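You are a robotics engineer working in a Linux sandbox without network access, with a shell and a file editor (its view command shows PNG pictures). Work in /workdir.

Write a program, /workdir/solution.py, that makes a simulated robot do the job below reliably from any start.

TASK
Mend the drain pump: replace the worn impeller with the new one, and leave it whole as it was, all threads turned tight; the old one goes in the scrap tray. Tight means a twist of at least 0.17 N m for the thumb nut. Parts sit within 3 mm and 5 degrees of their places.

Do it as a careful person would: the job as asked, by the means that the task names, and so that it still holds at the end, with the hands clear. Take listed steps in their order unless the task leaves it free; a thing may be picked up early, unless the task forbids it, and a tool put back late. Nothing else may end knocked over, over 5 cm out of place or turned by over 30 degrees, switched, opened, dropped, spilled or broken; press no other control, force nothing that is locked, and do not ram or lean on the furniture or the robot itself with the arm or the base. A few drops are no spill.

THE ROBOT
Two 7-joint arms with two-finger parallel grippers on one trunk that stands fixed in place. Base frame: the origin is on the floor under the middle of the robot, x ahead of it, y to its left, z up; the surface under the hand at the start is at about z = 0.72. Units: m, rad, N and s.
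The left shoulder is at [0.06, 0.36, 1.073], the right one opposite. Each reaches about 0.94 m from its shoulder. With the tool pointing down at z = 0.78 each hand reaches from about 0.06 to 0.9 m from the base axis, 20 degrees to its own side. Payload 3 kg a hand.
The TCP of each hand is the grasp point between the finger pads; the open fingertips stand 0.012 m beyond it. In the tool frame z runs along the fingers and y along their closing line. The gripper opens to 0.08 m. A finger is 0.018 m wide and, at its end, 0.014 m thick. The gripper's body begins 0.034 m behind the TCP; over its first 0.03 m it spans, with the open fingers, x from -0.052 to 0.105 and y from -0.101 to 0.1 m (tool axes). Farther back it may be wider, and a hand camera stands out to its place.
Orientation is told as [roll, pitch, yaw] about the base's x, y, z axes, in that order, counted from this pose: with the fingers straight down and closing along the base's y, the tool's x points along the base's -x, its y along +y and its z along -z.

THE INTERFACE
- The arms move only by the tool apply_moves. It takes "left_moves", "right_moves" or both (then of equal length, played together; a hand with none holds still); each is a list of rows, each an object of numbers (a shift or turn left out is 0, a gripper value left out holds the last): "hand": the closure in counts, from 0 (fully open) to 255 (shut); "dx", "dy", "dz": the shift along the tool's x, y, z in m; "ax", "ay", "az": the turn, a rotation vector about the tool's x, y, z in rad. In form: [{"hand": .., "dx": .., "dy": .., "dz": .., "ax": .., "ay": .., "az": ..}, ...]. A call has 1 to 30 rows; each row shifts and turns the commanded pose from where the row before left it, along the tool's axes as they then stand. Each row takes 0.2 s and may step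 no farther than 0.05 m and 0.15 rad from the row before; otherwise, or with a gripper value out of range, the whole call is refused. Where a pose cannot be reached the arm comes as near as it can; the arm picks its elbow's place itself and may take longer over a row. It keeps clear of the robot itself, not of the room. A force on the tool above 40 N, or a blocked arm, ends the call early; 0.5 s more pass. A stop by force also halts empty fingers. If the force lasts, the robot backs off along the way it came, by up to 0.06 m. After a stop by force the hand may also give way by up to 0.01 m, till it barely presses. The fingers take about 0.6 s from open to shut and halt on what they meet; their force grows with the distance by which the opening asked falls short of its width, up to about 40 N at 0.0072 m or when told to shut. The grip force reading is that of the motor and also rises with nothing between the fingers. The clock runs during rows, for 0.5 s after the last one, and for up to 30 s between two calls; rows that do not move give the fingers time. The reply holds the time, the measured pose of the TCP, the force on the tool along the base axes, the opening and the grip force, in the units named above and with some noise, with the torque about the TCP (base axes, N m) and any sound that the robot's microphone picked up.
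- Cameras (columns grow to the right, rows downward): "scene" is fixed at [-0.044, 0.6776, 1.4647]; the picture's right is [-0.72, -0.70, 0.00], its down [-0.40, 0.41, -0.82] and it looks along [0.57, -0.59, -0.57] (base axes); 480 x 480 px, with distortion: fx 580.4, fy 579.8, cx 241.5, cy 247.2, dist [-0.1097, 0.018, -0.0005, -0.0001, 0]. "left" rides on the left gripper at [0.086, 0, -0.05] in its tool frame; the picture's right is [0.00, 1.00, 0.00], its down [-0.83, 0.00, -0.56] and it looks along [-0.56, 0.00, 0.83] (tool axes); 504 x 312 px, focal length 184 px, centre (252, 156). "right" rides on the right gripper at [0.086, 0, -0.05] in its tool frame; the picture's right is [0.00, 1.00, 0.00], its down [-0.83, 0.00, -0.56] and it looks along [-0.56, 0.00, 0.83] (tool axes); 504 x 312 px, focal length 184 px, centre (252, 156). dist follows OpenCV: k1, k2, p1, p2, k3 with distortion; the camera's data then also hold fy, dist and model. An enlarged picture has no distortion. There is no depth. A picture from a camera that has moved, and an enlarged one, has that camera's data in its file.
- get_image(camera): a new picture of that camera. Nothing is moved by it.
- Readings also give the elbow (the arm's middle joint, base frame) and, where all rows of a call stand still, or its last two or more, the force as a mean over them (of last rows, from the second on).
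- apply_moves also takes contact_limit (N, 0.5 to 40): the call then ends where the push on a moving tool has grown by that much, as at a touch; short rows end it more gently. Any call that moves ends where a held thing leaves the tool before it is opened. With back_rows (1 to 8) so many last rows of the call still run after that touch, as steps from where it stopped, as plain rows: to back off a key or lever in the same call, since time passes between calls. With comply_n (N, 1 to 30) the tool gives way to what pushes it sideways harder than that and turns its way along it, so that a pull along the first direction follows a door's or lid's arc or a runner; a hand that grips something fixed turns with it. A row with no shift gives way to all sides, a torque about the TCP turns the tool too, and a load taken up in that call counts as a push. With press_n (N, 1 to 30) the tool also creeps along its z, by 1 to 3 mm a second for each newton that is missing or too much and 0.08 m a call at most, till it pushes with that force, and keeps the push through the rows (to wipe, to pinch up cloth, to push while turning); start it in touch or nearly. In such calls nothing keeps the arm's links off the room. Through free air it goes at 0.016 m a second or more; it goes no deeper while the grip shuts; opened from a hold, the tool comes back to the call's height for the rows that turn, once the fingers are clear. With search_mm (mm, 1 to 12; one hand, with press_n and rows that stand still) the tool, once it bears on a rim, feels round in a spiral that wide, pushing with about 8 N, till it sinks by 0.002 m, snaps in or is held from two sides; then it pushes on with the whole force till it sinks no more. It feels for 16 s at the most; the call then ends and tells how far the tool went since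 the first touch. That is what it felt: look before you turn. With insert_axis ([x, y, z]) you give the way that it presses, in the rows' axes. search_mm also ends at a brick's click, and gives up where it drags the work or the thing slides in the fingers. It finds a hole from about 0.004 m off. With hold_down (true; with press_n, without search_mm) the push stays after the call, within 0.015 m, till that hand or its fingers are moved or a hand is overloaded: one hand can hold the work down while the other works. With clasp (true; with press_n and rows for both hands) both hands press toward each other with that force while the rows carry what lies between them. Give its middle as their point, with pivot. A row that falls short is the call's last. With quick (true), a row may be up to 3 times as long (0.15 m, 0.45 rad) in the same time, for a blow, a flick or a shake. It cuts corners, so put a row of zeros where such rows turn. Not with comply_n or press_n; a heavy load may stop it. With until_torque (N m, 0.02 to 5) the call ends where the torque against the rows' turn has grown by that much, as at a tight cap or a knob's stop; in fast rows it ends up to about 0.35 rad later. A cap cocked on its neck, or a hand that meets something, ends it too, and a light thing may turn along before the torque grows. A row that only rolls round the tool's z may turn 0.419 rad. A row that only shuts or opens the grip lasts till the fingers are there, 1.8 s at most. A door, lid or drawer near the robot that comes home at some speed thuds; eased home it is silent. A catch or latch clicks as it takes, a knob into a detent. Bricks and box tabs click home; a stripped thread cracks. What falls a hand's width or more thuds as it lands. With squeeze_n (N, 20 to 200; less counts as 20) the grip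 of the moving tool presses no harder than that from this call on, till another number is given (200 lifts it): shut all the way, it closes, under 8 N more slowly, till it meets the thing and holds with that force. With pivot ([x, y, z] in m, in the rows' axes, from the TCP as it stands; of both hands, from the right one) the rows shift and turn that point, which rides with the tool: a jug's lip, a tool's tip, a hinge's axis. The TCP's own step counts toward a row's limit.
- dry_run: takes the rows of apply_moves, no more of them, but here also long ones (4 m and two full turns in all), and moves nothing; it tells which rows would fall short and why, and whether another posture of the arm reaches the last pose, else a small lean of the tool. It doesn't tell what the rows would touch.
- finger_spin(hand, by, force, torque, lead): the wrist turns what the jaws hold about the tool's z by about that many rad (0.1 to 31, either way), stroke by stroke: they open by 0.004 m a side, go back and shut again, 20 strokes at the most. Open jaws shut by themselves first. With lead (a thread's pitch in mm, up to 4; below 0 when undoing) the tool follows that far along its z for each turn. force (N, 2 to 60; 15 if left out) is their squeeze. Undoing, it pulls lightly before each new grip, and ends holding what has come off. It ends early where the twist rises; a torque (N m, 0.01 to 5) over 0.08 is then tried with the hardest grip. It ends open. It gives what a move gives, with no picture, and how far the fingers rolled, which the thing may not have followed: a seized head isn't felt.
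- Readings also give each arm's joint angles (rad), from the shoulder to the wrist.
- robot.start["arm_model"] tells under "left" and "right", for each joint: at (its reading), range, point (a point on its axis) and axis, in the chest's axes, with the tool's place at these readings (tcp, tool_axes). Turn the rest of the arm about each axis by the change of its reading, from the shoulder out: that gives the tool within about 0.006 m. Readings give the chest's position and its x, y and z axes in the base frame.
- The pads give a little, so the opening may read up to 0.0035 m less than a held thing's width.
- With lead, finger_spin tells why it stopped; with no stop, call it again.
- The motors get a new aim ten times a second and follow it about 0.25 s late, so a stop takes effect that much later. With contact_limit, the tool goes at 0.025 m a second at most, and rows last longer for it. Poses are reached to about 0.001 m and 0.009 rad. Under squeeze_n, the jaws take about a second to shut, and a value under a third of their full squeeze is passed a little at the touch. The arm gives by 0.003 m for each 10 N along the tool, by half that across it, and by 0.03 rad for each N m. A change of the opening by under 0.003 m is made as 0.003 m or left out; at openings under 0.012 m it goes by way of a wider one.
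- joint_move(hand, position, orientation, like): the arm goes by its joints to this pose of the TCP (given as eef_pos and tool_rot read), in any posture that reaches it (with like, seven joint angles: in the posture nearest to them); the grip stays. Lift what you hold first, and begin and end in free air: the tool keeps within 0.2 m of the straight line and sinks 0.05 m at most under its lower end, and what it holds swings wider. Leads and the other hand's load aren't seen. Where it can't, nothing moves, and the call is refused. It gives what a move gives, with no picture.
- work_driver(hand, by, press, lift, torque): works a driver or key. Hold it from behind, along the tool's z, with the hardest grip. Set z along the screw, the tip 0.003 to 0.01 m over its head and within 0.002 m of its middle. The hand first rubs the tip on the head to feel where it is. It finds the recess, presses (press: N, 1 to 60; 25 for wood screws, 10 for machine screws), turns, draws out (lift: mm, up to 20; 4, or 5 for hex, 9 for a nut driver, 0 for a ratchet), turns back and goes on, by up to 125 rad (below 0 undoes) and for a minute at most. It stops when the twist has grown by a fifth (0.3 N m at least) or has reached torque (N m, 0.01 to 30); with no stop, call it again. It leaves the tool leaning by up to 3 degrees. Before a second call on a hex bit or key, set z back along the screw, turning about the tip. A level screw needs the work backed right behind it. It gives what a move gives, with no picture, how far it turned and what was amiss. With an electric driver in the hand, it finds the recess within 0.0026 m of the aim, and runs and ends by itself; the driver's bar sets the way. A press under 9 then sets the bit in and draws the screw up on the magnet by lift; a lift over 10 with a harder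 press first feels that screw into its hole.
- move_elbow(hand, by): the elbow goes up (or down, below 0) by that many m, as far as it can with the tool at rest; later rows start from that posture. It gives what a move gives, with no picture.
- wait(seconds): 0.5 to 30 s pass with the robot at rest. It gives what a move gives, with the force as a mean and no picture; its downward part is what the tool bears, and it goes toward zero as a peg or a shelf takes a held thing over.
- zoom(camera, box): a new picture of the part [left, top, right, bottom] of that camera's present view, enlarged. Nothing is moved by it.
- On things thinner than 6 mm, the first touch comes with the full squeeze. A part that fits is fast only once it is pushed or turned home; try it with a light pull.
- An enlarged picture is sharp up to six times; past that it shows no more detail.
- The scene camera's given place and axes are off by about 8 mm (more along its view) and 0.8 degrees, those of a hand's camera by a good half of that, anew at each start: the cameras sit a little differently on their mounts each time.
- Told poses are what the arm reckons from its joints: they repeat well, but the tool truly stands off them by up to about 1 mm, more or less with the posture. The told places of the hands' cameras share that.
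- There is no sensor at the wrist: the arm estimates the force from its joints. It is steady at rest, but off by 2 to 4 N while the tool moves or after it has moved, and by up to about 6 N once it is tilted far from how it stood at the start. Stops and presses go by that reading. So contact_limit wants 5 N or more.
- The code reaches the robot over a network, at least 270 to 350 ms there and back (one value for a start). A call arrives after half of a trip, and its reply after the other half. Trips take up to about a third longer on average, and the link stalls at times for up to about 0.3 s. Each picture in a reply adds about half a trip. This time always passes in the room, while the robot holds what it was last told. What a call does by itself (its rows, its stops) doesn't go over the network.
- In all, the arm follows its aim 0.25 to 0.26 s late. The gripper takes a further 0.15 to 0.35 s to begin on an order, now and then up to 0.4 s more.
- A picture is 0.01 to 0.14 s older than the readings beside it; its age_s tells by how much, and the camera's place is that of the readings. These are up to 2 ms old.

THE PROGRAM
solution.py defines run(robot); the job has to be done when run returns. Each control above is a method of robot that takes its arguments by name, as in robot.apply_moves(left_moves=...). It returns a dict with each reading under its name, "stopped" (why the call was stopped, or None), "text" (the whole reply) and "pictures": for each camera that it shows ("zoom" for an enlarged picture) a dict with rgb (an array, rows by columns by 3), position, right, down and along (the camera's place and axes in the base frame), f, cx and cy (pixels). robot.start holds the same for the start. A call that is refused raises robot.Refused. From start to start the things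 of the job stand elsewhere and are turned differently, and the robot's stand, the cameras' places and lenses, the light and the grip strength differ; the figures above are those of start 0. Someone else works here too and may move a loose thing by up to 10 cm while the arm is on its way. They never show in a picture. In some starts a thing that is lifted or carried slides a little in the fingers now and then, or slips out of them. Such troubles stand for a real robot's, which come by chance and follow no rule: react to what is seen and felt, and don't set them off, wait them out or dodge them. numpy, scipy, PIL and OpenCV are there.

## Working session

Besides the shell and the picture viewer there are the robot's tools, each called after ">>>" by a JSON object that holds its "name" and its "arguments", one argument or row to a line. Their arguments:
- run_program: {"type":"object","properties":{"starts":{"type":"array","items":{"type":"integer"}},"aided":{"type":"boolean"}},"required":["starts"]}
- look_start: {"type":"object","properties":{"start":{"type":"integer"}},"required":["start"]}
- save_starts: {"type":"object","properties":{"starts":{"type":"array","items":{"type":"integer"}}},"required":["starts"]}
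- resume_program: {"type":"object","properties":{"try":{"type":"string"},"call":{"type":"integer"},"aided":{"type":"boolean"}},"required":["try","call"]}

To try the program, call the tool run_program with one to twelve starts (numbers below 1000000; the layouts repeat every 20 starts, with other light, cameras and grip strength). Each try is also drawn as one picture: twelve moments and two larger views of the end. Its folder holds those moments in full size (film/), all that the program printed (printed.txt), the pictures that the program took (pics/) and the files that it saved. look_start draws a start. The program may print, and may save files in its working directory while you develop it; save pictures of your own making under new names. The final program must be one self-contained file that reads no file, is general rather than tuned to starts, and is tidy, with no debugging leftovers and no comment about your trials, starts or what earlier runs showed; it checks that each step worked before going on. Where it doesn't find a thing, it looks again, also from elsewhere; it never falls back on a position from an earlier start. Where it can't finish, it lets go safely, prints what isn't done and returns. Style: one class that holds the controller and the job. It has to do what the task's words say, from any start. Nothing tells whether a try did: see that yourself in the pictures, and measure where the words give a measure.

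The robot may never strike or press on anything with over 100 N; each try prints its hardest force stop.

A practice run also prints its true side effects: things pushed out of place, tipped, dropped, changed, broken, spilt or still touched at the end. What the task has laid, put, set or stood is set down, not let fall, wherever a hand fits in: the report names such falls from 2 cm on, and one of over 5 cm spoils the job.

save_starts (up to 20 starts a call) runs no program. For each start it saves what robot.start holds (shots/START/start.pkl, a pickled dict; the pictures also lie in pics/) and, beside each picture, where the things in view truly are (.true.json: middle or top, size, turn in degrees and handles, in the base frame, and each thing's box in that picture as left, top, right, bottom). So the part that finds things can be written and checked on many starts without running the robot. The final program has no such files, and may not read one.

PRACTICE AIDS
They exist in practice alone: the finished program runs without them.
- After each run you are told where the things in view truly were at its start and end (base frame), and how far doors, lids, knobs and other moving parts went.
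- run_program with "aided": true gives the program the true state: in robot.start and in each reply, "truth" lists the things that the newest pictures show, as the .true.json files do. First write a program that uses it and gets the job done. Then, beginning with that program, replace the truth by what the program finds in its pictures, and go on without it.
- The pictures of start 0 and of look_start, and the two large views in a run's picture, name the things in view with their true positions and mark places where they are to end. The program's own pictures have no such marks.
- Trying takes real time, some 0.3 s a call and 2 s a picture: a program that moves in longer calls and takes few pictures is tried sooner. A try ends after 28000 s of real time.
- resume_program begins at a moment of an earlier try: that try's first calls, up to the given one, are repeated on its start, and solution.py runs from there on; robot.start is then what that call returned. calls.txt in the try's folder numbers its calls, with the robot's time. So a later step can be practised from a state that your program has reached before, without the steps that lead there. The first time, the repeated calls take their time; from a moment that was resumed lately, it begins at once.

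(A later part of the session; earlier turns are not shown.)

View /workdir/view/drops.png

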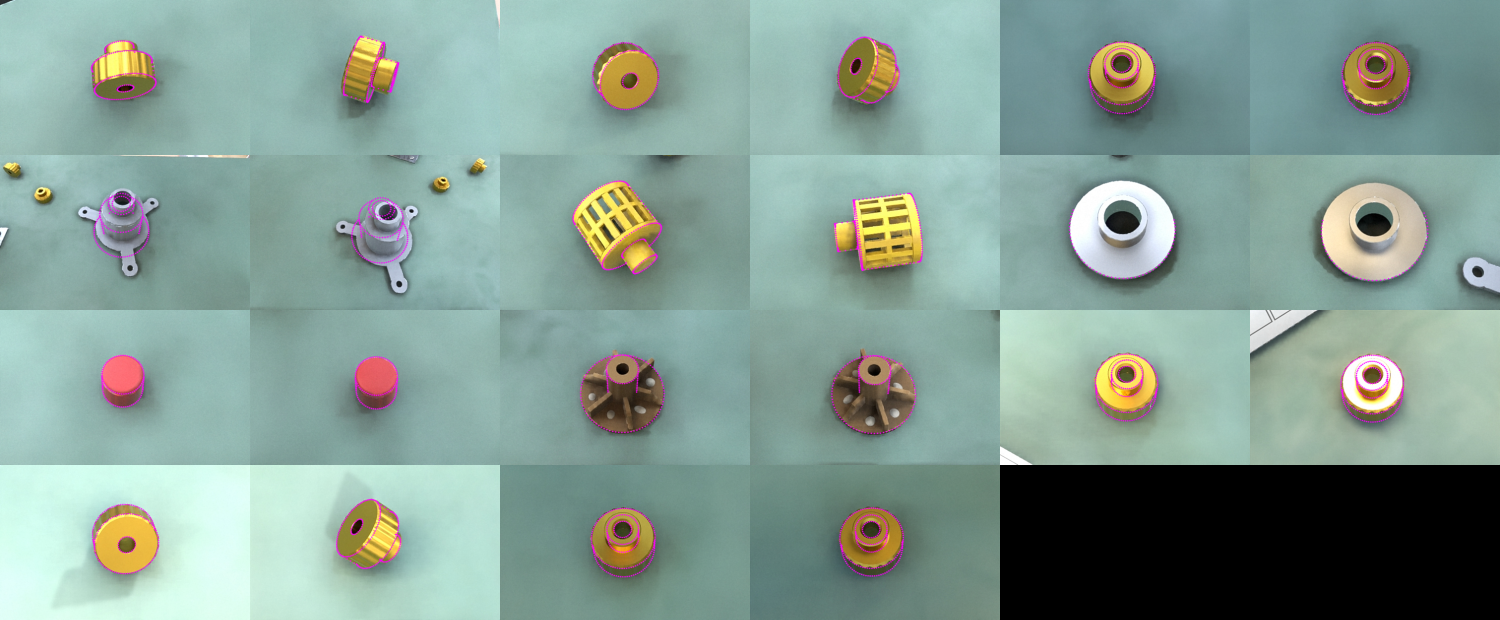

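```bash
cd /workdir; ls; ls dev; wc -l dev/sol.py; sed -n 1,420p dev/sol.py
```

```text
dev
pics
runs
shots
solution.py
start0
view
base.py
d.py
d2.py
e.py
e1.py
g1.py
lay.py
m.py
mont.py
shapes.py
sol.py
sol_v1.py
sol_v2.py
sol_v3.py
sol_v4.py
sol_v5.py
t.py
t1.py
t2.py
t3.py
t4.py
t5.py
t6.py
t7.py
tail.py
tune.py
vis.py
x1.py
x2.py
1028 dev/sol.py
"""Replace the drain pump's worn impeller and put the pump together again.

Lengths are in metres and angles in radians; only the parts' shapes are in millimetres.
"""
import cv2
import numpy as np
from scipy.spatial.transform import Rotation

TABLE = 0.72
CARRY = 0.90
SHOULDER = {'left': np.array([0.06, 0.36]), 'right': np.array([0.06, -0.36])}
SIDE = {'left': 1, 'right': -1}
REACH = (0.31, 0.775)
WRIST_RANGE = 2.75
UP = np.array([0.0, 0.0, 1.0])
STILL = [{}, {}]
STROKE = 0.415
TIGHT = 0.2

CAMERA_TILT = np.radians(34.2)
CAMERA_AT = np.array([0.086, 0.0, -0.05])
CAMERA_AXES = np.array([[0.0, -np.cos(CAMERA_TILT), -np.sin(CAMERA_TILT)],
                        [1.0, 0.0, 0.0],
                        [0.0, -np.sin(CAMERA_TILT), np.cos(CAMERA_TILT)]])

# The gripper's body as discs: height of their underside over the TCP, radius, centres in the tool's x and y.
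BODY = [(0.034, 0.031, [(0.0, y) for y in np.linspace(-0.07, 0.07, 7)] + [(0.04, 0.0), (0.078, 0.0)]),
        (0.043, 0.023, [(-0.03, -0.012), (-0.03, 0.012)])]

CELL = 0.004
GRID = np.stack(np.meshgrid(np.arange(0.1, 1.0, CELL), np.arange(-0.65, 0.85, CELL), indexing='ij'), axis=-1)

STUD_ANGLES = np.radians([0, 120, 240])
STUDS = [(60 * np.cos(a), 60 * np.sin(a)) for a in STUD_ANGLES]


def spokes(count, near, far, half_width, z):
    """Both top edges of evenly spread radial ribs."""
    return [[(r * np.cos(a) - s * np.sin(a), r * np.sin(a) + s * np.cos(a), z) for r in (near, far)]
            for a in np.arange(count) * 2 * np.pi / count for s in (-half_width, half_width)]


# Shapes: solid drums (x, y, radius, bottom, top), round edges (x, y, radius, z) and straight edges.
PUMP = dict(radius=0.074, height=0.137,
            drums=[(0, 0, 38, 67, 72), (0, 0, 25, 72, 119), (0, 0, 13.7, 119, 137), (0, 0, 15.2, 130, 133)]
            + [(x, y, 12.2, 80, 90) for x, y in STUDS],
            rings=[(0, 0, 9.7, 137), (0, 0, 13.7, 137), (0, 0, 25, 119), (0, 0, 38, 71.7)]
            + [(x, y, r, 90) for r in (3, 12.2) for x, y in STUDS])

# seat: the foot's height over the table when fitted; entry: how far above that it engages; push: N to get it home;
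# grip: the TCP's height over the foot; waist: the height of the widest outline; period: its rotational symmetry.
NUT = dict(colour='yellow', radius=0.0122, waist=0.018, height=0.018, seat=0.072, entry=0.013, push=6,
           grip=0.0185, turning=0.0235, width=0.0239, opening=0.038, squeeze=30,
           drums=[(0, 0, 12.2, 8, 17.4)], rings=[(0, 0, 3.3, 18), (0, 0, 12.3, 17.4), (0, 0, 12.4, 7.8)])
COVER = dict(colour='plain', radius=0.072, core=0.038, waist=0.005, height=0.07, seat=0.067, entry=0.018, push=8,
             grip=0.0415, width=0.0495, opening=0.072, squeeze=40, period=2 * np.pi / 3,
             drums=[(0, 0, 38, 0, 4), (0, 0, 25, 4, 51.4), (0, 0, 13.7, 52, 70), (0, 0, 15.2, 63, 66)],
             rings=[(0, 0, 9.7, 70), (0, 0, 13.6, 70), (0, 0, 25.1, 51.4), (0, 0, 38.3, 3.9)]
             + [(x, y, 3.4, 4.2) for x, y in STUDS], lines=spokes(3, 39, 53, 8, 4.2))
STRAINER = dict(colour='yellow', radius=0.02, waist=0.034, height=0.045, seat=0.067, entry=0.014, push=8,
                grip=0.0465, width=0.0148, opening=0.034, squeeze=20,
                drums=[(0, 0, 19.7, 0, 32.4), (0, 0, 7.9, 33.4, 44.6)],
                rings=[(0, 0, 19.9, 32.4), (0, 0, 19.6, 0), (0, 0, 7.9, 33.5), (0, 0, 7.9, 44.6)])
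PLATE = dict(colour='plain', radius=0.035, waist=0.009, height=0.022, seat=0.058, entry=0.008, push=10,
             grip=0.024, width=0.0315, opening=0.048, squeeze=200, tamp=(0.022, 0.022),
             drums=[(0, 0, 35, 7, 8.4), (0, 0, 16.1, 9, 21.7)],
             rings=[(0, 0, 35, 8.4), (0, 0, 16.1, 21.7), (0, 0, 11.9, 21.7), (0, 0, 16.1, 9.2)])
CAP = dict(colour='red', radius=0.0083, waist=0.012, height=0.014, seat=0.075, entry=0.009, push=28,
           grip=0.015, width=0.0163, opening=0.032, squeeze=200, tamp=(0.0, 0.015),
           drums=[(0, 0, 8.6, 0, 13.9)], rings=[(0, 0, 8.5, 13.9), (0, 0, 8.6, 0)])
IMPELLER = dict(colour='plain', radius=0.023, waist=0.002, height=0.03, seat=0.0443, entry=0.039, push=28,
                grip=0.034, width=0.0148, opening=0.027, squeeze=200, tamp=(0.022, 0.012), period=np.pi / 3,
                drums=[(0, 0, 23, 0, 2.8), (0, 0, 7.9, 2.8, 29.9)],
                rings=[(0, 0, 23, 2.8), (0, 0, 8, 29.9), (0, 0, 3.15, 30.1)], lines=spokes(6, 9, 22, 1, 12.8))
WORN = dict(IMPELLER, grip=0.032, rings=IMPELLER['rings'][:2], lines=spokes(6, 9, 15, 1, 12))
TRAY = dict(colour='plain', radius=0.08, core=0.01, straight=(0.055, 0.04), waist=0.03, height=0.03, floor=0.004,
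            drums=[(0, 0, 78, 0, 30)])


def turn(vector):
    return Rotation.from_rotvec(vector).as_matrix()


def tool_axes(angles):
    return Rotation.from_euler('xyz', angles).as_matrix() @ np.diag([-1.0, 1.0, -1.0])


def heading(attitude):
    return np.arctan2(attitude[1, 0], attitude[0, 0])


def lean(attitude):
    return np.arccos(min(attitude[2, 2], 1.0))


def nearest(angle, to, period=2 * np.pi):
    return to + (angle - to + period / 2) % period - period / 2


def apart(a, b):
    return np.linalg.norm(np.asarray(a)[..., :2] - np.asarray(b)[..., :2], axis=-1)


def closure(opening):
    return float(np.clip(255 * (1 - opening / 0.08), 0, 255))


def sample(image, pixels):
    """The image's values at these (column, row) places."""
    flat = pixels.reshape(1, -1, 2).astype(np.float32)
    pieces = [cv2.remap(image, flat[:, i:i + 30000], None, cv2.INTER_LINEAR, borderMode=cv2.BORDER_REPLICATE)
              for i in range(0, flat.shape[1], 30000)]
    return np.concatenate(pieces, axis=1).reshape(pixels.shape[:-1] + image.shape[2:])


def read_map(values, places):
    return sample(values, ((places[..., :2] - GRID[0, 0]) / CELL)[..., ::-1])


def distance_to(mask):
    return cv2.distanceTransform((~mask).astype(np.uint8), cv2.DIST_L2, 5) * CELL


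def behind(drums, points, eye):
    """Which points the upright drums hide from the eye."""
    ray = eye - points
    hidden = np.zeros(points.shape[:-1], bool)
    for x, y, radius, bottom, top in drums:
        offset = points[..., :2] - (x, y)
        first, last = np.sort([(z - points[..., 2]) / (ray[..., 2] + 1e-9) for z in (bottom + 0.3, top - 0.3)], axis=0)
        first = np.maximum(first, 0)
        closest = np.clip(-(offset * ray[..., :2]).sum(-1) / ((ray[..., :2] ** 2).sum(-1) + 1e-9), first, last)
        hidden |= (first < last) & (np.linalg.norm(offset + closest[..., None] * ray[..., :2], axis=-1) < radius - 0.3)
    return hidden


class PumpRepair:
    """A LookupError means that a part is not where it should be, and the step is begun again;
    a RuntimeError means that the job cannot go on."""

    def __init__(self, robot):
        self.robot = robot
        self.now = robot.start
        self.hand = None
        self.held = None
        self.mount = {hand: np.zeros(6) for hand in SHOULDER}
        self.lens = {}
        self.greenness = {}
        self.pump = {}
        self.free = None
        self.leftmost = 0.45
        self.ground = np.zeros(GRID.shape[:2], np.float32)
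        self.nuts = [dict(NUT, name=f'thumb nut {i + 1}', stud=i) for i in range(3)]
        self.stack = [dict(COVER, name='cover'), dict(STRAINER, name='strainer'),
                      dict(PLATE, name='wear plate'), dict(CAP, name='shaft cap')]
        self.worn = dict(WORN, name='worn impeller')
        self.new = dict(IMPELLER, name='new impeller')
        self.tray = dict(TRAY, name='scrap tray')
        self.things = self.nuts + self.stack + [self.worn, self.new, self.tray]
        for thing in self.things:
            thing.update(where=None, at=None, yaw=0.0, last_yaw=0.0)

    # Moving the arms

    def tcp(self):
        return np.array(self.now[self.hand + '_eef_pos'])

    def width(self):
        return self.now[self.hand + '_width']

    def easy_yaw(self, place, hand=None):
        """The yaw at which the wrist stands in the middle of its range."""
        hand = hand or self.hand
        x, y = np.moveaxis(np.asarray(place)[..., :2] - SHOULDER[hand], -1, 0)
        return np.arctan2(y, x) - SIDE[hand] * np.pi / 4

    def angles(self):
        roll, pitch, yaw = self.now[self.hand + '_tool_rot']
        return np.array([roll, pitch, nearest(yaw, self.easy_yaw(self.tcp()))])

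    def spare_reach(self, hand, place):
        distance, other = apart(place, SHOULDER[hand]), apart(place, SHOULDER[hand] * [1, -1])
        return np.min([distance - REACH[0], REACH[1] - distance, other - 0.19, self.leftmost - place[..., 1]], axis=0)

    def send(self, rows, **options):
        self.now = self.robot.apply_moves(**{self.hand + '_moves': rows}, **options)
        if self.held and (self.width() < self.held['width'] - 0.004 or 'left the tool' in (self.now['stopped'] or '')):
            part, self.held = self.held, None
            part.update(where='lost', at=np.r_[self.tcp()[:2], TABLE])
            if 'home' in part and apart(part['at'], part['home'][0]) < 0.015:
                part.update(where='pump', at=part['home'][0])
            raise LookupError(f"the {part['name']} slipped out of the fingers")
        return self.now['stopped']

    def path(self, start, goal, count):
        """Places along a straight line that is bent outward where it would pass too near the shoulder."""
        shoulder = SHOULDER[self.hand]
        places = np.linspace(start, goal, count + 1)[1:]
        least = min(0.38, apart(start, shoulder), apart(goal, shoulder))
        places[:, :2] = shoulder + (places[:, :2] - shoulder) * np.maximum(1, least / apart(places, shoulder))[:, None]
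        return places

    def rows(self, goal, angles):
        place, first = self.tcp(), self.angles()
        stride, swing = (0.012, 0.1) if self.held else (0.036, 0.14)
        count = int(max(np.linalg.norm(goal - place) / stride, np.linalg.norm(angles - first) / swing)) + 1
        axes, rows = tool_axes(first), []
        for target, attitude in zip(self.path(place, goal, count), np.linspace(first, angles, count + 1)[1:]):
            shift = np.round(axes.T @ (target - place), 4)
            twist = np.round(Rotation.from_matrix(axes.T @ tool_axes(attitude)).as_rotvec(), 3)
            rows.append(dict(zip(('dx', 'dy', 'dz', 'ax', 'ay', 'az'), map(float, [*shift, *twist]))))
            place, axes = place + axes @ shift, axes @ turn(twist)
        return rows

    def move(self, goal, yaw, pitch=0.0, exact=False, opening=None):
        """Go to a pose through free air, correcting until the readings agree with it."""
        goal, angles = np.array(goal, float), np.array([0.0, pitch, yaw])
        for _ in range(6):
            rows = self.rows(goal, angles)
            if opening is not None:
                rows[0]['hand'], opening = closure(opening), None
            caution = {'contact_limit': 12} if goal[2] < min(self.tcp()[2] - 0.005, 0.96) else {}
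            if self.send((rows + STILL)[:30], **caution):
                raise LookupError(f'the {self.hand} hand was stopped on its way')
            level, height = apart(self.tcp(), goal), abs(self.tcp()[2] - goal[2])
            askew = np.abs(self.angles() - angles).max()
            if (level < 0.0003 and height < 0.001 and askew < 0.004) if exact else max(level, height, askew / 6) < 0.002:
                return
        if max(level, height, askew / 10) > 0.004:
            raise RuntimeError(f'the {self.hand} hand cannot reach {goal.round(3)}')

    def rise(self, z):
        if self.tcp()[2] < z - 0.003:
            self.move([*self.tcp()[:2], z], self.angles()[2])

    def travel(self, place, yaw, z=None, opening=None):
        """Go up, then over to the place high enough to clear everything; a held part is carried low over it."""
        start, heights = self.tcp(), self.heights()
        places = self.path(start, np.r_[place[:2], start[2]], 24)
        yaws = np.linspace(self.angles()[2], yaw, 25)[1:]
        level = CARRY
        if self.held:
            under = np.min([apart(GRID, p) for p in (start, *places)], axis=0) < self.held['radius'] + 0.012
            level = TABLE + max(heights[under].max(), COVER['height']) + 0.012 + self.held['offset'][2]
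        spread = max(self.width(), opening or 0)
        while level < 1.02 and self.clearance(heights, places, yaws, level - 0.008, spread).min() < 0.008:
            level += 0.01
        self.rise(level)
        self.move([*place[:2], max(level, z or 0)], yaw, opening=opening)
        if z and level > z + 0.003:
            self.move([*place[:2], z], yaw)

    def feel_down(self, z, force, step=0.001):
        """Go straight down until the push has grown by this force; tells whether the tool met something."""
        distance = self.tcp()[2] - z
        count = int(np.clip(np.ceil(distance / step), 1, 28))
        depths = np.round(np.linspace(0, distance, count + 1), 4)
        stopped = self.send([{'dz': float(d)} for d in np.diff(depths)] + STILL, contact_limit=force)
        shortfall = self.tcp()[2] - z
        if stopped or shortfall > 0.003:
            self.send([{'dz': 0.0 if stopped else -shortfall}] + STILL)
            return True
        return False

    def pull_up(self, distance):
        count = int(np.clip(np.ceil(distance / 0.002), 1, 28))
        return not self.send([{'dz': -distance / count}] * count + STILL)

    def open(self, opening):
        self.held = None
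        self.send([{'hand': closure(opening)}] + STILL)

    def rest(self):
        self.travel(np.array([0.42, min(0.58 * SIDE[self.hand], self.leftmost)]), 0.0, 1.02)

    def use(self, hand):
        if self.hand != hand:
            self.rest()
            self.hand = hand

    # Pictures

    def view(self, picture):
        rgb = picture['rgb'].astype(np.float32)
        return dict(hand=self.hand, tcp=self.tcp(), tool=tool_axes(self.angles()), width=self.width(), rgb=rgb,
                    smooth=cv2.GaussianBlur(np.sqrt(rgb + 10), (0, 0), 0.8), size=np.array(rgb.shape[1::-1]),
                    f=picture['f'], centre=np.array([picture['cx'], picture['cy']]) - 0.5)

    def wide_view(self):
        view = self.view(self.robot.get_image(camera=self.hand)['pictures'][self.hand])
        self.lens[self.hand] = {key: view[key] for key in ('f', 'centre', 'size')}
        return view

    def close_up(self, shape, origin, margin):
        lens = self.lens[self.hand]
        rim = [(shape['radius'] + margin) * np.array([np.cos(a), np.sin(a), 0]) + z * UP
               for a in np.arange(12) * np.pi / 6 for z in (shape.get('bottom', 0), shape['height'] * shape.get('top', 1))]
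        pixels, _ = self.project(dict(lens, hand=self.hand, tcp=self.tcp(), tool=tool_axes(self.angles()), width=0.08),
                                 origin + np.array(rim))
        low, high = np.clip([pixels.min(0), pixels.max(0)], 0, lens['size'])
        half = np.maximum(high - low, lens['size'] / 6) / 2
        middle = np.clip((low + high) / 2, half, lens['size'] - half)
        box = [int(round(v)) for v in (*(middle - half), *(middle + half))]
        return self.view(self.robot.zoom(camera=self.hand, box=box)['pictures']['zoom'])

    def camera(self, view):
        error, axes = self.mount[view['hand']], view['tool'] @ CAMERA_AXES
        return view['tcp'] + view['tool'] @ CAMERA_AT + axes @ error[:3], axes @ turn(error[3:])

    def project(self, view, points):
        """The points' pixels, and whether they are in the picture and not behind the gripper."""
        eye, axes = self.camera(view)
        local = (points - eye) @ axes
        pixels = view['centre'] + view['f'] * local[..., :2] / np.maximum(local[..., 2:], 1e-3)
        seen = (local[..., 2] > 0.02) & (pixels > 2).all(-1) & (pixels < view['size'] - 3).all(-1)
        start, ray = (eye - view['tcp']) @ view['tool'], (points - eye) @ view['tool']
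        for face in (0.01, -0.01):
            share = (face - start[0]) / np.minimum(ray[..., 0], -1e-6)
            gap = np.abs(start[1] + share * ray[..., 1]) - view['width'] / 2
            z = start[2] + share * ray[..., 2]
            finger = (z < 0.0135) & (gap > -0.0008) & (gap < 0.02 - 1.3 * np.minimum(z, 0))
            seen &= ~((share < 1) & (finger | (z < -0.03)))
        return pixels, seen

    def colours(self, view, points):
        """How green, yellow, red or plain the points look, each from 0 to 1; all are 0 where they are not seen."""
        r, g, b = np.moveaxis(np.log(cv2.GaussianBlur(view['rgb'], (0, 0), 0.8) + 12), 2, 0)
        greenness = np.minimum(g - (r + b) / 2, g - r)
        level = self.greenness.setdefault(view['hand'], max(np.percentile(greenness, 80), 0.08))
        tints = np.clip(np.dstack([(greenness / level - 0.3) / 0.3,
                                   (np.minimum(r, g) - b - 0.15) / 0.2 * (r > g - 0.06) * (r < g + 0.5),
                                   (r - g - 0.4) / 0.25]), 0, 1).astype(np.float32)
        pixels, seen = self.project(view, points)
        green, yellow, red = np.moveaxis(sample(tints, pixels) * seen[..., None], -1, 0)
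        return dict(green=green, yellow=yellow, red=red, plain=np.clip(seen - green - yellow - red, 0, 1))

    def from_above(self, view, height):
        return self.colours(view, np.dstack([GRID, np.full(GRID.shape[:2], TABLE + height)]))

    # Fitting shapes to pictures

    def outline(self, shape, view, origin, attitude):
        """Points on the shape's edges that the view can see, with their pixels and the edges' normals there."""
        eye = attitude.T @ (self.camera(view)[0] - origin) * 1000
        spacing = 4 * np.linalg.norm(eye) / view['f']
        points, along = [], []
        for x, y, radius, z in shape['rings']:
            a = np.linspace(0, 2 * np.pi, int(np.clip(2 * np.pi * radius / spacing, 24, 90)), endpoint=False)
            points.append(np.c_[x + radius * np.cos(a), y + radius * np.sin(a), z + 0 * a])
            along.append(np.c_[-np.sin(a), np.cos(a), 0 * a])
        lines = list(shape.get('lines', ()))
        for x, y, radius, bottom, top in shape['drums']:
            away = np.hypot(eye[0] - x, eye[1] - y)
            if away > 2 * radius and top - bottom > 5:
                for a in np.arctan2(eye[1] - y, eye[0] - x) + np.array([-1, 1]) * np.arccos(radius / away):
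                    lines.append([(x + radius * np.cos(a), y + radius * np.sin(a), z) for z in (bottom + 1, top - 1)])
        for start, end in np.array(lines):
            length = np.linalg.norm(end - start)
            points.append(np.linspace(start, end, int(np.clip(0.6 * length / spacing, 2, 20))))
            along.append(np.tile((end - start) / length, (len(points[-1]), 1)))
        points, along = np.vstack(points), np.vstack(along)
        hidden = behind(shape['drums'], points, eye)
        points = origin + points @ attitude.T / 1000
        pixels, seen = self.project(view, points)
        step = self.project(view, points + 1e-4 * along @ attitude.T)[0] - pixels
        normals = step[:, ::-1] * [1, -1] / (np.linalg.norm(step, axis=1, keepdims=True) + 1e-9)
        return points[seen & ~hidden], pixels[seen & ~hidden], normals[seen & ~hidden]

    @staticmethod
    def find_edges(view, pixels, normals, window):
        """How far along each normal the picture's edge lies, and how strong it is."""
        offsets = np.arange(-np.ceil(window) - 1, np.ceil(window) + 1.1, 0.5)
        track = pixels[:, None] + offsets[:, None] * normals[:, None]
        sideways = normals[:, None, ::-1] * [1, -1]
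        profile = np.mean([sample(view['smooth'], track + s * sideways) for s in (-1.2, 0, 1.2)], axis=0)
        slope = np.linalg.norm(profile[:, 2:] - profile[:, :-2], axis=2)
        before, peak, after, offsets = slope[:, :-2], slope[:, 1:-1], slope[:, 2:], offsets[2:-2]
        merit = np.where((peak >= before) & (peak >= after), peak, 0) * np.exp(-(offsets / window) ** 2)
        best = np.arange(len(pixels)), merit.argmax(1)
        between = 0.25 * (after[best] - before[best]) / np.maximum(2 * peak[best] - before[best] - after[best], 1e-6)
        return offsets[best[1]] + np.clip(between, -0.25, 0.25), np.where(merit[best] > 0, peak[best], 0)

    def fit(self, shape, views, origin, attitude, doubt, windows=(2, 1.4, 1, 0.7, 0.6, 0.6), calibrate=False):
        """Move the shape onto the pictures' edges; gives its pose and the share of its outline that was found.

        doubt tells how far off the given pose may be: level, upward, in lean and in yaw.
        With calibrate, the camera's seat on the hand is fitted as well.
        """
        hand = views[0]['hand']
        mount_doubt = np.repeat([0.006, 0.012], 3) if calibrate else np.full(6, 1e-9)
        prior = 1 / np.r_[np.repeat(doubt, [2, 1, 2, 1]), mount_doubt] ** 2
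        total, found = np.r_[np.zeros(6), self.mount[hand] * calibrate], [0.0]
        for window in windows:
            matrix, pull, found = np.diag(prior), -prior * total, []
            for view in views:
                points, pixels, normals = self.outline(shape, view, origin, attitude)
                if len(points) < 12:
                    found.append(0.0)
                    continue
                eye, axes = self.camera(view)
                local = (points - eye) @ axes
                scale = view['f'] / local[:, 2]
                span = max(window * scale.mean() / 1000, 1.5)
                miss, strength = self.find_edges(view, pixels, normals, span)
                found.append(np.mean(np.clip(strength / 0.3, 0, 1) ** 2 * (np.abs(miss) < np.maximum(0.0004 * scale, 0.8))))
                across = np.c_[normals, -(normals * local[:, :2]).sum(1) / local[:, 2]] @ axes.T
                jacobian = np.c_[across, np.cross(points - origin, across),
                                 -across @ axes, -np.cross(points - eye, across) @ axes]
                weight = np.clip(strength / 0.6, 0, 1) ** 2 / (1 + (miss / (0.45 * span)) ** 2) ** 2
                weight *= 20 / len(points) / 0.0002 ** 2
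                matrix += jacobian.T @ (jacobian * weight[:, None])
                pull += jacobian.T @ (weight * miss / scale)
            step = np.linalg.solve(matrix, pull)
            total += step
            origin, attitude = origin + step[:3], turn(step[3:6]) @ attitude
            self.mount[hand] = self.mount[hand] + step[6:]
        return origin, attitude, float(min(found))

    def edge_score(self, view, points, normals):
        """How well the picture's edges run along the points, for each set of points in the leading axes."""
```

```bash
cd /workdir; sed -n 420,800p dev/sol.py
```

```text
        """How well the picture's edges run along the points, for each set of points in the leading axes."""
        if 'tensor' not in view:
            eye = self.camera(view)[0]
            millimetre = view['f'] / np.linalg.norm(points.reshape(-1, 3).mean(0) - eye) / 1000
            blur = max(0.3 * millimetre, 0.5)
            gy, gx = np.gradient(cv2.GaussianBlur(view['smooth'], (0, 0), blur), axis=(0, 1))
            tensor = cv2.GaussianBlur(np.dstack([(gx * gx).sum(2), (gx * gy).sum(2), (gy * gy).sum(2)]), (0, 0), blur)
            view['tensor'] = tensor / (tensor[..., :1] + tensor[..., 2:] + (0.5 / max(millimetre, 1.5)) ** 2)
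        pixels, seen = self.project(view, points)
        xx, xy, yy = np.moveaxis(sample(view['tensor'].astype(np.float32), pixels), -1, 0)
        nx, ny = normals.T
        return (seen * ((nx * nx - ny * ny) * (xx - yy) + 4 * nx * ny * xy)).mean(-1)

    def sweep(self, shape, view, origin, attitude, shifts):
        """The origin, shifted by whichever of the shifts suits the picture best."""
        points, _, normals = self.outline(shape, view, origin, attitude)
        if len(points) < 12:
            return origin
        some = slice(None, None, len(points) // 200 + 1)
        return origin + shifts[self.edge_score(view, points[some] + shifts[:, None], normals[some]).argmax()]

    @staticmethod
    def level_shifts(span):
        steps = np.arange(-span, span + 1e-6, 0.001)
        return np.array([(x, y, 0.0) for x in steps for y in steps])

    def sweep_yaw(self, shape, view, origin, yaw):
        yaws, scores = yaw + np.linspace(-0.5, 0.5, 60, endpoint=False) * shape['period'], []
        for candidate in yaws:
            points, _, normals = self.outline(shape, view, origin, turn(candidate * UP))
            scores.append(self.edge_score(view, points, normals) if len(points) else -1)
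        return yaws[np.argmax(scores)]

    # The table and what stands on it

    def find_pump(self, view):
        """Where three yellow nuts stand in the pump's triangle: the match, the axis and the yaw."""
        yellow = cv2.GaussianBlur(self.from_above(view, NUT['seat'] + 0.016)['yellow'], (0, 0), 0.006 / CELL)
        best = (0.0, None, None)
        for yaw in np.radians(np.arange(-60, 60, 5)):
            match = np.min([read_map(yellow, GRID + 0.06 * np.array([np.cos(a), np.sin(a)]))
                            for a in yaw + STUD_ANGLES], axis=0)
            if match.max() > best[0]:
                best = (match.max(), np.r_[GRID.reshape(-1, 2)[match.argmax()], TABLE], yaw)
        return best

    def sightings(self, thing, views):
        """Places where a patch of the thing's colour and size has bare table around it, the likeliest first."""
        maps = [self.from_above(view, thing['waist']) for view in views]
        bare = np.max([m['green'] for m in maps], axis=0)
        patch = np.max([m[thing['colour']] for m in maps], axis=0) * (1 - bare)
        cells = np.stack(np.meshgrid(*[np.arange(-25, 26) * CELL] * 2, indexing='ij'), axis=-1)
        score = np.zeros_like(bare)
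        for yaw in np.arange(18) * np.pi / 18 if 'straight' in thing else [0.0]:
            beyond = np.maximum(np.abs(cells @ turn(yaw * UP)[:2, :2]) - thing.get('straight', 0.0), 0)
            edge = np.linalg.norm(beyond, axis=-1) - thing.get('core', thing['radius'])
            inside, around = edge < -0.002, (edge > 0.002) & (edge < 0.012)
            score = np.maximum(score, cv2.filter2D(patch, -1, inside / inside.sum()) ** 2
                               * cv2.filter2D(bare, -1, around / around.sum()))
        score[(apart(GRID, self.pump['left'][0]) < 0.06) | (self.ground > 0.04)] = 0
        for other in self.things:
            if other is not thing and other['where'] == 'table':
                score[apart(GRID, other['at']) < 0.015] = 0
        if thing['at'] is not None:
            score *= np.clip(1.2 - 1.5 * apart(GRID, thing['at']), 0.6, 1)
        places = []
        while len(places) < 3 and score.max() > 0.25:
            places.append(np.r_[GRID.reshape(-1, 2)[score.argmax()], TABLE])
            score[apart(GRID, places[-1]) < 0.03 + thing['radius'] / 2] = 0
        return places

    def map_table(self, views):
        """Bare table is free; anything large is taken to rise backward from its near edge, like the leaflet.

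        The hands stay short of the table's left end, where a wall stands.
        """
        self.free = np.max([self.from_above(view, 0.0)['green'] for view in views], axis=0) > 0.5
        self.leftmost = max(GRID[0, self.free.sum(0) > 20, 1].max(initial=0) - 0.1, 0.45)
        large = cv2.morphologyEx((~self.free).astype(np.uint8), cv2.MORPH_OPEN, np.ones((37, 37), np.uint8)) > 0
        edge = np.maximum.accumulate(np.where(large, -np.inf, GRID[..., 0]), axis=0)
        slope = np.where(np.isfinite(edge), 0.015 + 1.4 * (GRID[..., 0] - edge), 0.0)
        self.ground = np.where(large, np.minimum(slope, 0.27), 0).astype(np.float32)

    def heights(self, without=None):
        heights = self.ground.copy()
        axis, yaw = self.pump['left']
        body = [(0, 0, 45, 0, 66), (0, 0, 4, 0, 84)] + [(s * x, s * y, r, 0, top) for x, y in STUDS
                                      for s, r, top in ((0.8, 10, 66), (1, 12, 66), (1, 4, 86))]
        solids = [(axis, yaw, body + [(0, 0, 70, 0, 10), (28, -48, 16, 0, 58)])]
        solids += [(t['at'], t['yaw'], t['drums'] + [(0, 0, 1000 * t['radius'], 0, 5)]) for t in self.things
                   if t is not without and t['where'] in ('pump', 'table')]
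        for origin, yaw, drums in solids:
            for x, y, radius, _, top in drums:
                covered = apart(GRID, origin + turn(yaw * UP) @ [x, y, 0] / 1000) < radius / 1000 + 0.001
                heights[covered] = np.maximum(heights[covered], origin[2] - TABLE + top / 1000)
        return heights

    @staticmethod
    def clearance(heights, places, yaws, z, opening):
        """The gripper's sideways distance from anything that reaches up to it, for each place and yaw."""
        fingers = [(rise, radius, [(0.0, s * (opening / 2 + out)) for s in (-1, 1)])
                   for rise, radius, out in ((-0.012, 0.011, 0.007), (0.008, 0.014, 0.022))]
        cos, sin, gaps = np.cos(yaws), np.sin(yaws), []
        for rise, radius, centres in BODY + fingers:
            room = distance_to(heights > max(z + rise - TABLE - 0.001, 0.001))
            gaps += [read_map(room, places[..., :2] + np.stack([-x * cos - y * sin, -x * sin + y * cos], -1)) - radius
                     for x, y in centres]
        return np.min(gaps, axis=0)

    def grip_yaw(self, part, place, liked, choices=None):
        """The yaw nearest to the liked one among those that leave the gripper the most room at the part."""
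        easy = self.easy_yaw(place)
        yaws = nearest(liked + np.arange(36) * np.pi / 18 if choices is None else choices, easy)
        yaws = yaws[np.abs(yaws - easy) < WRIST_RANGE - 0.2]
        room = self.clearance(self.heights(part), np.tile(place, (len(yaws), 1)), yaws, place[2] + part['grip'],
                              part['opening'])
        return yaws[np.argmax(np.minimum(room, 0.02) - 0.002 * np.abs(yaws - liked))]

    def parking_place(self, part, hands):
        """A bare spot near the pump that these hands reach, and the yaw at which to set the part down there."""
        heights, axis = self.heights(part), self.pump['left'][0]
        places = GRID[::3, ::3].reshape(-1, 2)
        room = read_map(distance_to(~self.free | (heights > 0.001)), places) - max(part['radius'], 0.025)
        cost = apart(places, axis) + 12 * np.maximum(0.035 - room, 0)
        for thing, gap in ((self.new, 0.11), (self.tray, 0.12)):
            if thing is not part and thing['where'] == 'table':
                cost += 4 * np.maximum(gap + part['radius'] - apart(places, thing['at']), 0)
        awkward = (np.max([self.spare_reach(hand, GRID) for hand in SHOULDER], axis=0) < 0) | (self.ground > 0.08)
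        cost += 4 * np.maximum(0.12 - read_map(distance_to(awkward), places), 0)
        cost += 3 * np.maximum(0.1 - self.spare_reach(self.hand, places), 0)
        usable = (room > 0.01) & np.all([self.spare_reach(hand, places) > 0.03 for hand in hands], axis=0)
        if not usable.any():
            raise RuntimeError(f"there is no room to set the {part['name']} down")
        places, cost, options = places[usable], cost[usable], []
        for yaw in np.radians([0, -45, 45, -90, 90]):
            room = self.clearance(heights, places, np.full(len(places), yaw), TABLE + part['grip'], part['opening'])
            total = cost + 12 * np.maximum(0.025 - room, 0) + 0.04 * abs(yaw)
            total[np.abs(yaw - self.easy_yaw(places)) > WRIST_RANGE - 0.5] = np.inf
            options.append((total.min(), yaw, np.r_[places[total.argmin()], TABLE]))
        _, yaw, place = min(options, key=lambda option: option[0])
        return place, yaw

    def calibrate(self):
        """Circle over the pump to find its axis together with the camera's seat; gives the wide views taken."""
        axis, yaw = self.pump.get(self.hand, self.pump['left'])
        easy, wide = self.easy_yaw(axis), []
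        outward = np.r_[axis[:2] - SHOULDER[self.hand], 0] / apart(axis, SHOULDER[self.hand])
        sideways = np.cross(UP, outward)
        views, shape = [], dict(PUMP, bottom=0.075, top=0.7)
        for z, swing, aside in ((0.97, 0, 0.04), (0.97, 2.1, 0), (0.89, 1.05, 0), (0.89, -1.05, 0), (0.97, -2.1, -0.03)):
            self.move(np.r_[axis[:2], z] + aside * sideways, easy + swing * SIDE[self.hand], opening=0.08)
            views.append(self.close_up(shape, axis, 0.014))
            if z > 0.9:
                wide.append(self.wide_view())
        attitude = turn(yaw * UP)
        seen = [self.sweep(PUMP, view, axis, attitude, self.level_shifts(0.026))[:2] for view in views]
        layout = np.vstack([np.c_[np.eye(2), -view['tool'][:2, :2]] for view in views])
        guess = np.linalg.lstsq(layout, np.concatenate(seen), rcond=None)[0]
        self.mount[self.hand][:3] += CAMERA_AXES.T @ [*guess[2:], 0]
        axis, attitude, found = self.fit(PUMP, views, np.r_[guess[:2], TABLE], attitude, (0.01, 0.0002, 1e-4, 0.05),
                                         (5, 5, 4, 4, 3, 3, 2, 2, 1.5, 1.2, 1, 0.8, 0.6, 0.6, 0.6), calibrate=True)
        self.pump[self.hand] = (axis, heading(attitude))
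        return wide if found > 0.42 else None

    def survey(self):
        views, best = [], (0.0, None, None)
        for x, left_y, right_y in ((0.48, 0.28, -0.2), (0.6, 0.16, -0.3), (0.42, 0.45, 0.0)):
            for hand, y in (('right', right_y), ('left', left_y))[::1 if right_y < 0 else -1]:
                self.hand = hand
                self.move([x, y, 1.08], 0.0, pitch=0.42, opening=0.08)
            for hand in ('right', 'left'):
                self.hand = hand
                views.append(self.wide_view())
                best = max(best, self.find_pump(views[-1]), key=lambda result: result[0])
            if best[0] > 0.35:
                break
        else:
            raise RuntimeError('the pump is not to be seen')
        self.pump['left'] = best[1:]
        self.map_table(views)
        self.hand = 'right'
        for hand in ('left', 'right'):
            self.use(hand)
            self.move([*self.pump['left'][0][:2], 1.04], self.easy_yaw(self.pump['left'][0]))
            wide = self.calibrate() or self.calibrate()
            if not wide:
                raise RuntimeError('the pump cannot be measured')
            views += wide
        self.map_table(views)
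        for part in self.nuts + self.stack + [self.worn]:
            part['hand'] = self.nut_hand(part) if 'stud' in part else 'left'
            part.update(where='pump', at=self.seat_of(part), yaw=self.pump[part['hand']][1])
        for thing in (self.tray, self.new):
            places = self.sightings(thing, views) or next(self.search(thing), None)
            if places is None:
                raise RuntimeError(f"the {thing['name']} is not to be seen")
            thing.update(where='table', at=np.reshape(places, (-1, 3))[0])

    def search(self, thing):
        """Look for the thing from one place after another, and yield each place where it may be."""
        centre = self.pump['left'][0] if thing['at'] is None else thing['at']
        for shift, yaw in (((0.05, 0), 0), ((0, 0.12), -1), ((0, -0.12), 1), ((0.15, 0), 0), ((0, 0.25), 0), ((0, -0.25), 0)):
            place = np.minimum(centre[:2] + shift, [np.inf, self.leftmost - 0.04])
            if not self.held and self.spare_reach(self.hand, place) < 0:
                self.use(max(SHOULDER, key=lambda hand: self.spare_reach(hand, place)))
            offset = place - SHOULDER[self.hand]
            place = SHOULDER[self.hand] + offset * np.clip(1, *np.array([0.36, 0.72]) / np.linalg.norm(offset))
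            views = []
            for swing in (0.7, -0.7):
                self.travel(place, np.clip(yaw + swing, *self.easy_yaw(place) + np.array([-2.4, 2.4])), 1.0)
                views.append(self.wide_view())
            yield from self.sightings(thing, views)

    # Handling the parts

    def seat_of(self, part):
        axis, yaw = self.pump[part['hand']]
        out = [*STUDS[part['stud']], 0] if 'stud' in part else np.zeros(3)
        return axis + turn(yaw * UP) @ out / 1000 + part['seat'] * UP

    def nut_yaw(self, nut, hand):
        """The yaw at which the camera points away from the cover's spout."""
        axis, yaw = self.pump[hand]
        return nearest(yaw + STUD_ANGLES[nut['stud']] + np.pi, self.easy_yaw(axis, hand))

    def nut_hand(self, nut):
        def comfort(hand):
            place = self.seat_of(dict(nut, hand=hand))
            wrist = WRIST_RANGE - 0.62 - abs(self.nut_yaw(nut, hand) - self.easy_yaw(place, hand))
            return min(wrist / 4, 3 * self.spare_reach(hand, place), 0.02) + 0.001 * SIDE[hand]
        return max(SHOULDER, key=comfort)

    def measure(self, part, yaw):
        """Look at the part from high and from low; ends just over it and gives the yaw to grip at, or None."""
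        at, views = part['at'].copy(), []
        fixed = part['where'] == 'pump'
        self.travel(at, yaw, max(at[2] + part['grip'] + 0.14, CARRY), part['opening'])
        views.append(self.close_up(part, at, 0.012 if fixed else 0.017))
        round_shape = dict(part, lines=(), rings=[ring for ring in part['rings'] if ring[:2] == (0, 0)])
        if not fixed:
            at = self.sweep(round_shape, views[0], at, np.eye(3), self.level_shifts(0.014))
        elif 'home' in part:
            at = self.sweep(round_shape, views[0], at, np.eye(3), np.arange(0, part['entry'] + 0.002, 0.0005)[:, None] * UP)
        z = at[2]
        doubt = (0.0007 if fixed else 0.003, 0.0005, 1e-4, 0.03 if 'period' in part else 1e-4)
        if 'period' in part:
            at = self.fit(round_shape, views, at, np.eye(3), doubt)[0]
            part['yaw'] = self.sweep_yaw(part, views[0], at, part['yaw'])
        at, attitude, found = self.fit(part, views, at, turn(part['yaw'] * UP), doubt)
        if found < 0.38:
            return None
        flats = heading(attitude) + np.pi / 12 + np.arange(12) * np.pi / 6 if part is self.worn or part is self.new else None
        if not fixed:
            yaw = self.grip_yaw(part, at, yaw, flats)
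        elif flats is not None:
            yaw = nearest(flats[0], yaw, np.pi / 6)
        if abs(yaw - self.angles()[2]) > 0.05:
            self.move([*at[:2], self.tcp()[2]], yaw)
        self.move(at + max(part['height'] + 0.025, part['grip'] + 0.02) * UP, yaw, exact=True)
        views.append(self.close_up(part, at, 0.004))
        at, attitude, found = self.fit(part, views, np.r_[at[:2], z], attitude, doubt)
        if found < 0.38:
            return None
        part.update(at=at, yaw=heading(attitude))
        return yaw

    def grasp(self, part, yaw, z):
        """Come down on the measured part, shut the fingers and note how it sits in them."""
        if apart(self.tcp(), part['at']) > 0.0004:
            self.move([*part['at'][:2], self.tcp()[2]], yaw, exact=True)
        if self.feel_down(z, 10, 0.003):
            raise LookupError(f"the hand met something on its way down to the {part['name']}")
        self.send([{'hand': 255}] + STILL, squeeze_n=part['squeeze'])
        if abs(self.width() - part['width']) > 0.002:
            self.open(part['opening'])
            raise LookupError(f"the {part['name']} is not between the fingers")
        self.held = part
        self.note_hold(part, 0.0003)

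    def note_hold(self, part, height_doubt):
        tcp, tool = self.tcp(), tool_axes(self.angles())
        at = part['at'] - tool[:, 1] * (tool[:, 1] @ (part['at'] - tcp))
        view = self.close_up(part, at, 0.006)
        attitude = turn(part['yaw'] * UP)
        at, attitude, _ = self.fit(part, [view], at, attitude, (0.0003, height_doubt, 1e-4, 0.05 if 'period' in part else 1e-4))
        part.update(at=at, yaw=heading(attitude), offset=tool.T @ (at - tcp), attitude=tool.T @ attitude)
        part['first_look'] = self.look_at_hold(part, view)

    def look_at_hold(self, part, view):
        """The held part's offset and attitude in the tool's axes as this view alone shows them."""
        at, attitude = view['tcp'] + view['tool'] @ part['offset'], view['tool'] @ part['attitude']
        at, attitude, found = self.fit(part, [view], at, attitude, (0.001, 0.001, 0.02, 0.03 if 'period' in part else 1e-4))
        return view['tool'].T @ (at - view['tcp']), view['tool'].T @ attitude, found

    def hold_is_unchanged(self, part):
        view = self.close_up(part, self.tcp() + tool_axes(self.angles()) @ part['offset'], 0.006)
        offset, attitude, found = self.look_at_hold(part, view)
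        first_offset, first_attitude, first_found = part['first_look']
        slide, ray = offset - first_offset, offset - CAMERA_AT
        slide -= 0.6 * ray * (slide @ ray) / (ray @ ray)
        return (np.linalg.norm(slide) < 0.0007 and found > 0.6 * first_found
                and np.linalg.norm(attitude[:, 2] - first_attitude[:, 2]) < 0.03)

    def tcp_for(self, part, foot, yaw):
        return foot - tool_axes([0, 0, yaw]) @ part['offset']

    def take_out(self, part):
        self.use(part['hand'])
        liked = self.nut_yaw(part, self.hand) if 'stud' in part else 0.0
        yaw = self.measure(part, liked)
        if yaw is None:
            if 'home' in part:
                part['where'] = 'lost'
            raise LookupError(f"the {part['name']} is not to be seen in the pump")
        if 'stud' in part:
            return self.unscrew(part, yaw)
        self.grasp(part, yaw, part['at'][2] + part['grip'])
        part.setdefault('home', (np.r_[part['at'][:2], TABLE + part['seat']], part['yaw']))
        part['where'] = 'hand'
        if not self.pull_up(part['entry'] + 0.012):
            self.open(part['opening'])
            part['where'] = 'pump'
            raise LookupError(f"the {part['name']} did not come out")

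    def pick_up(self, part):
        def places():
            yield part['at']
            yield from self.search(part)

        for place in places():
            self.use(max(SHOULDER, key=lambda hand: min(self.spare_reach(hand, place), 0.02) + 0.01 * (hand == part['hand'])))
            if self.spare_reach(self.hand, place) < 0:
                continue
            known = part['at']
            in_tray = apart(place, self.tray['at']) < TRAY['straight'][0]
            part.update(at=np.r_[place[:2], TABLE + TRAY['floor'] * in_tray])
            yaw = self.measure(part, self.grip_yaw(part, part['at'], part['last_yaw']))
            if yaw is not None:
                part['where'] = 'table'
                self.grasp(part, yaw, TABLE + TRAY['floor'] * in_tray + part['grip'])
                part['where'] = 'hand'
                return
            part['at'] = known
        raise RuntimeError(f"the {part['name']} is not to be found")

    def set_down(self, part, place, yaw):
        z = self.tcp_for(part, place, yaw)[2]
        touched = self.feel_down(z + 0.014, 8, 0.005) or self.feel_down(z - 0.008, 6)
        if not touched or self.tcp()[2] > z + 0.012:
            return False
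        tool = tool_axes(self.angles())
        part.update(where='table', at=np.r_[(self.tcp() + tool @ part['offset'])[:2], place[2]],
                    yaw=heading(tool @ part['attitude']), last_yaw=yaw)
        self.open(part['opening'])
        self.rise(CARRY)
        return True

    def park(self, part, hands=()):
        for _ in range(4):
            place, yaw = self.parking_place(part, {self.hand, *hands})
            self.travel(place, yaw)
            if self.set_down(part, place, yaw):
                return True
            self.free &= apart(GRID, place) > 0.03
        raise RuntimeError(f"the {part['name']} cannot be set down")

    def find_tray(self):
        """Look for the tray again; tells how far it is from where it was thought to be."""
        tray = self.tray
        place = next(iter(self.sightings(tray, [self.wide_view()])), None)
        if place is None:
            place = next(self.search(tray), None)
        if place is None:
            raise RuntimeError('the scrap tray is not to be seen')
        moved, tray['at'] = apart(place, tray['at']), place
        return moved

    def scrap(self, part):
        tray = self.tray
        for _ in range(3):
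            if self.spare_reach(self.hand, tray['at']) < 0:
```

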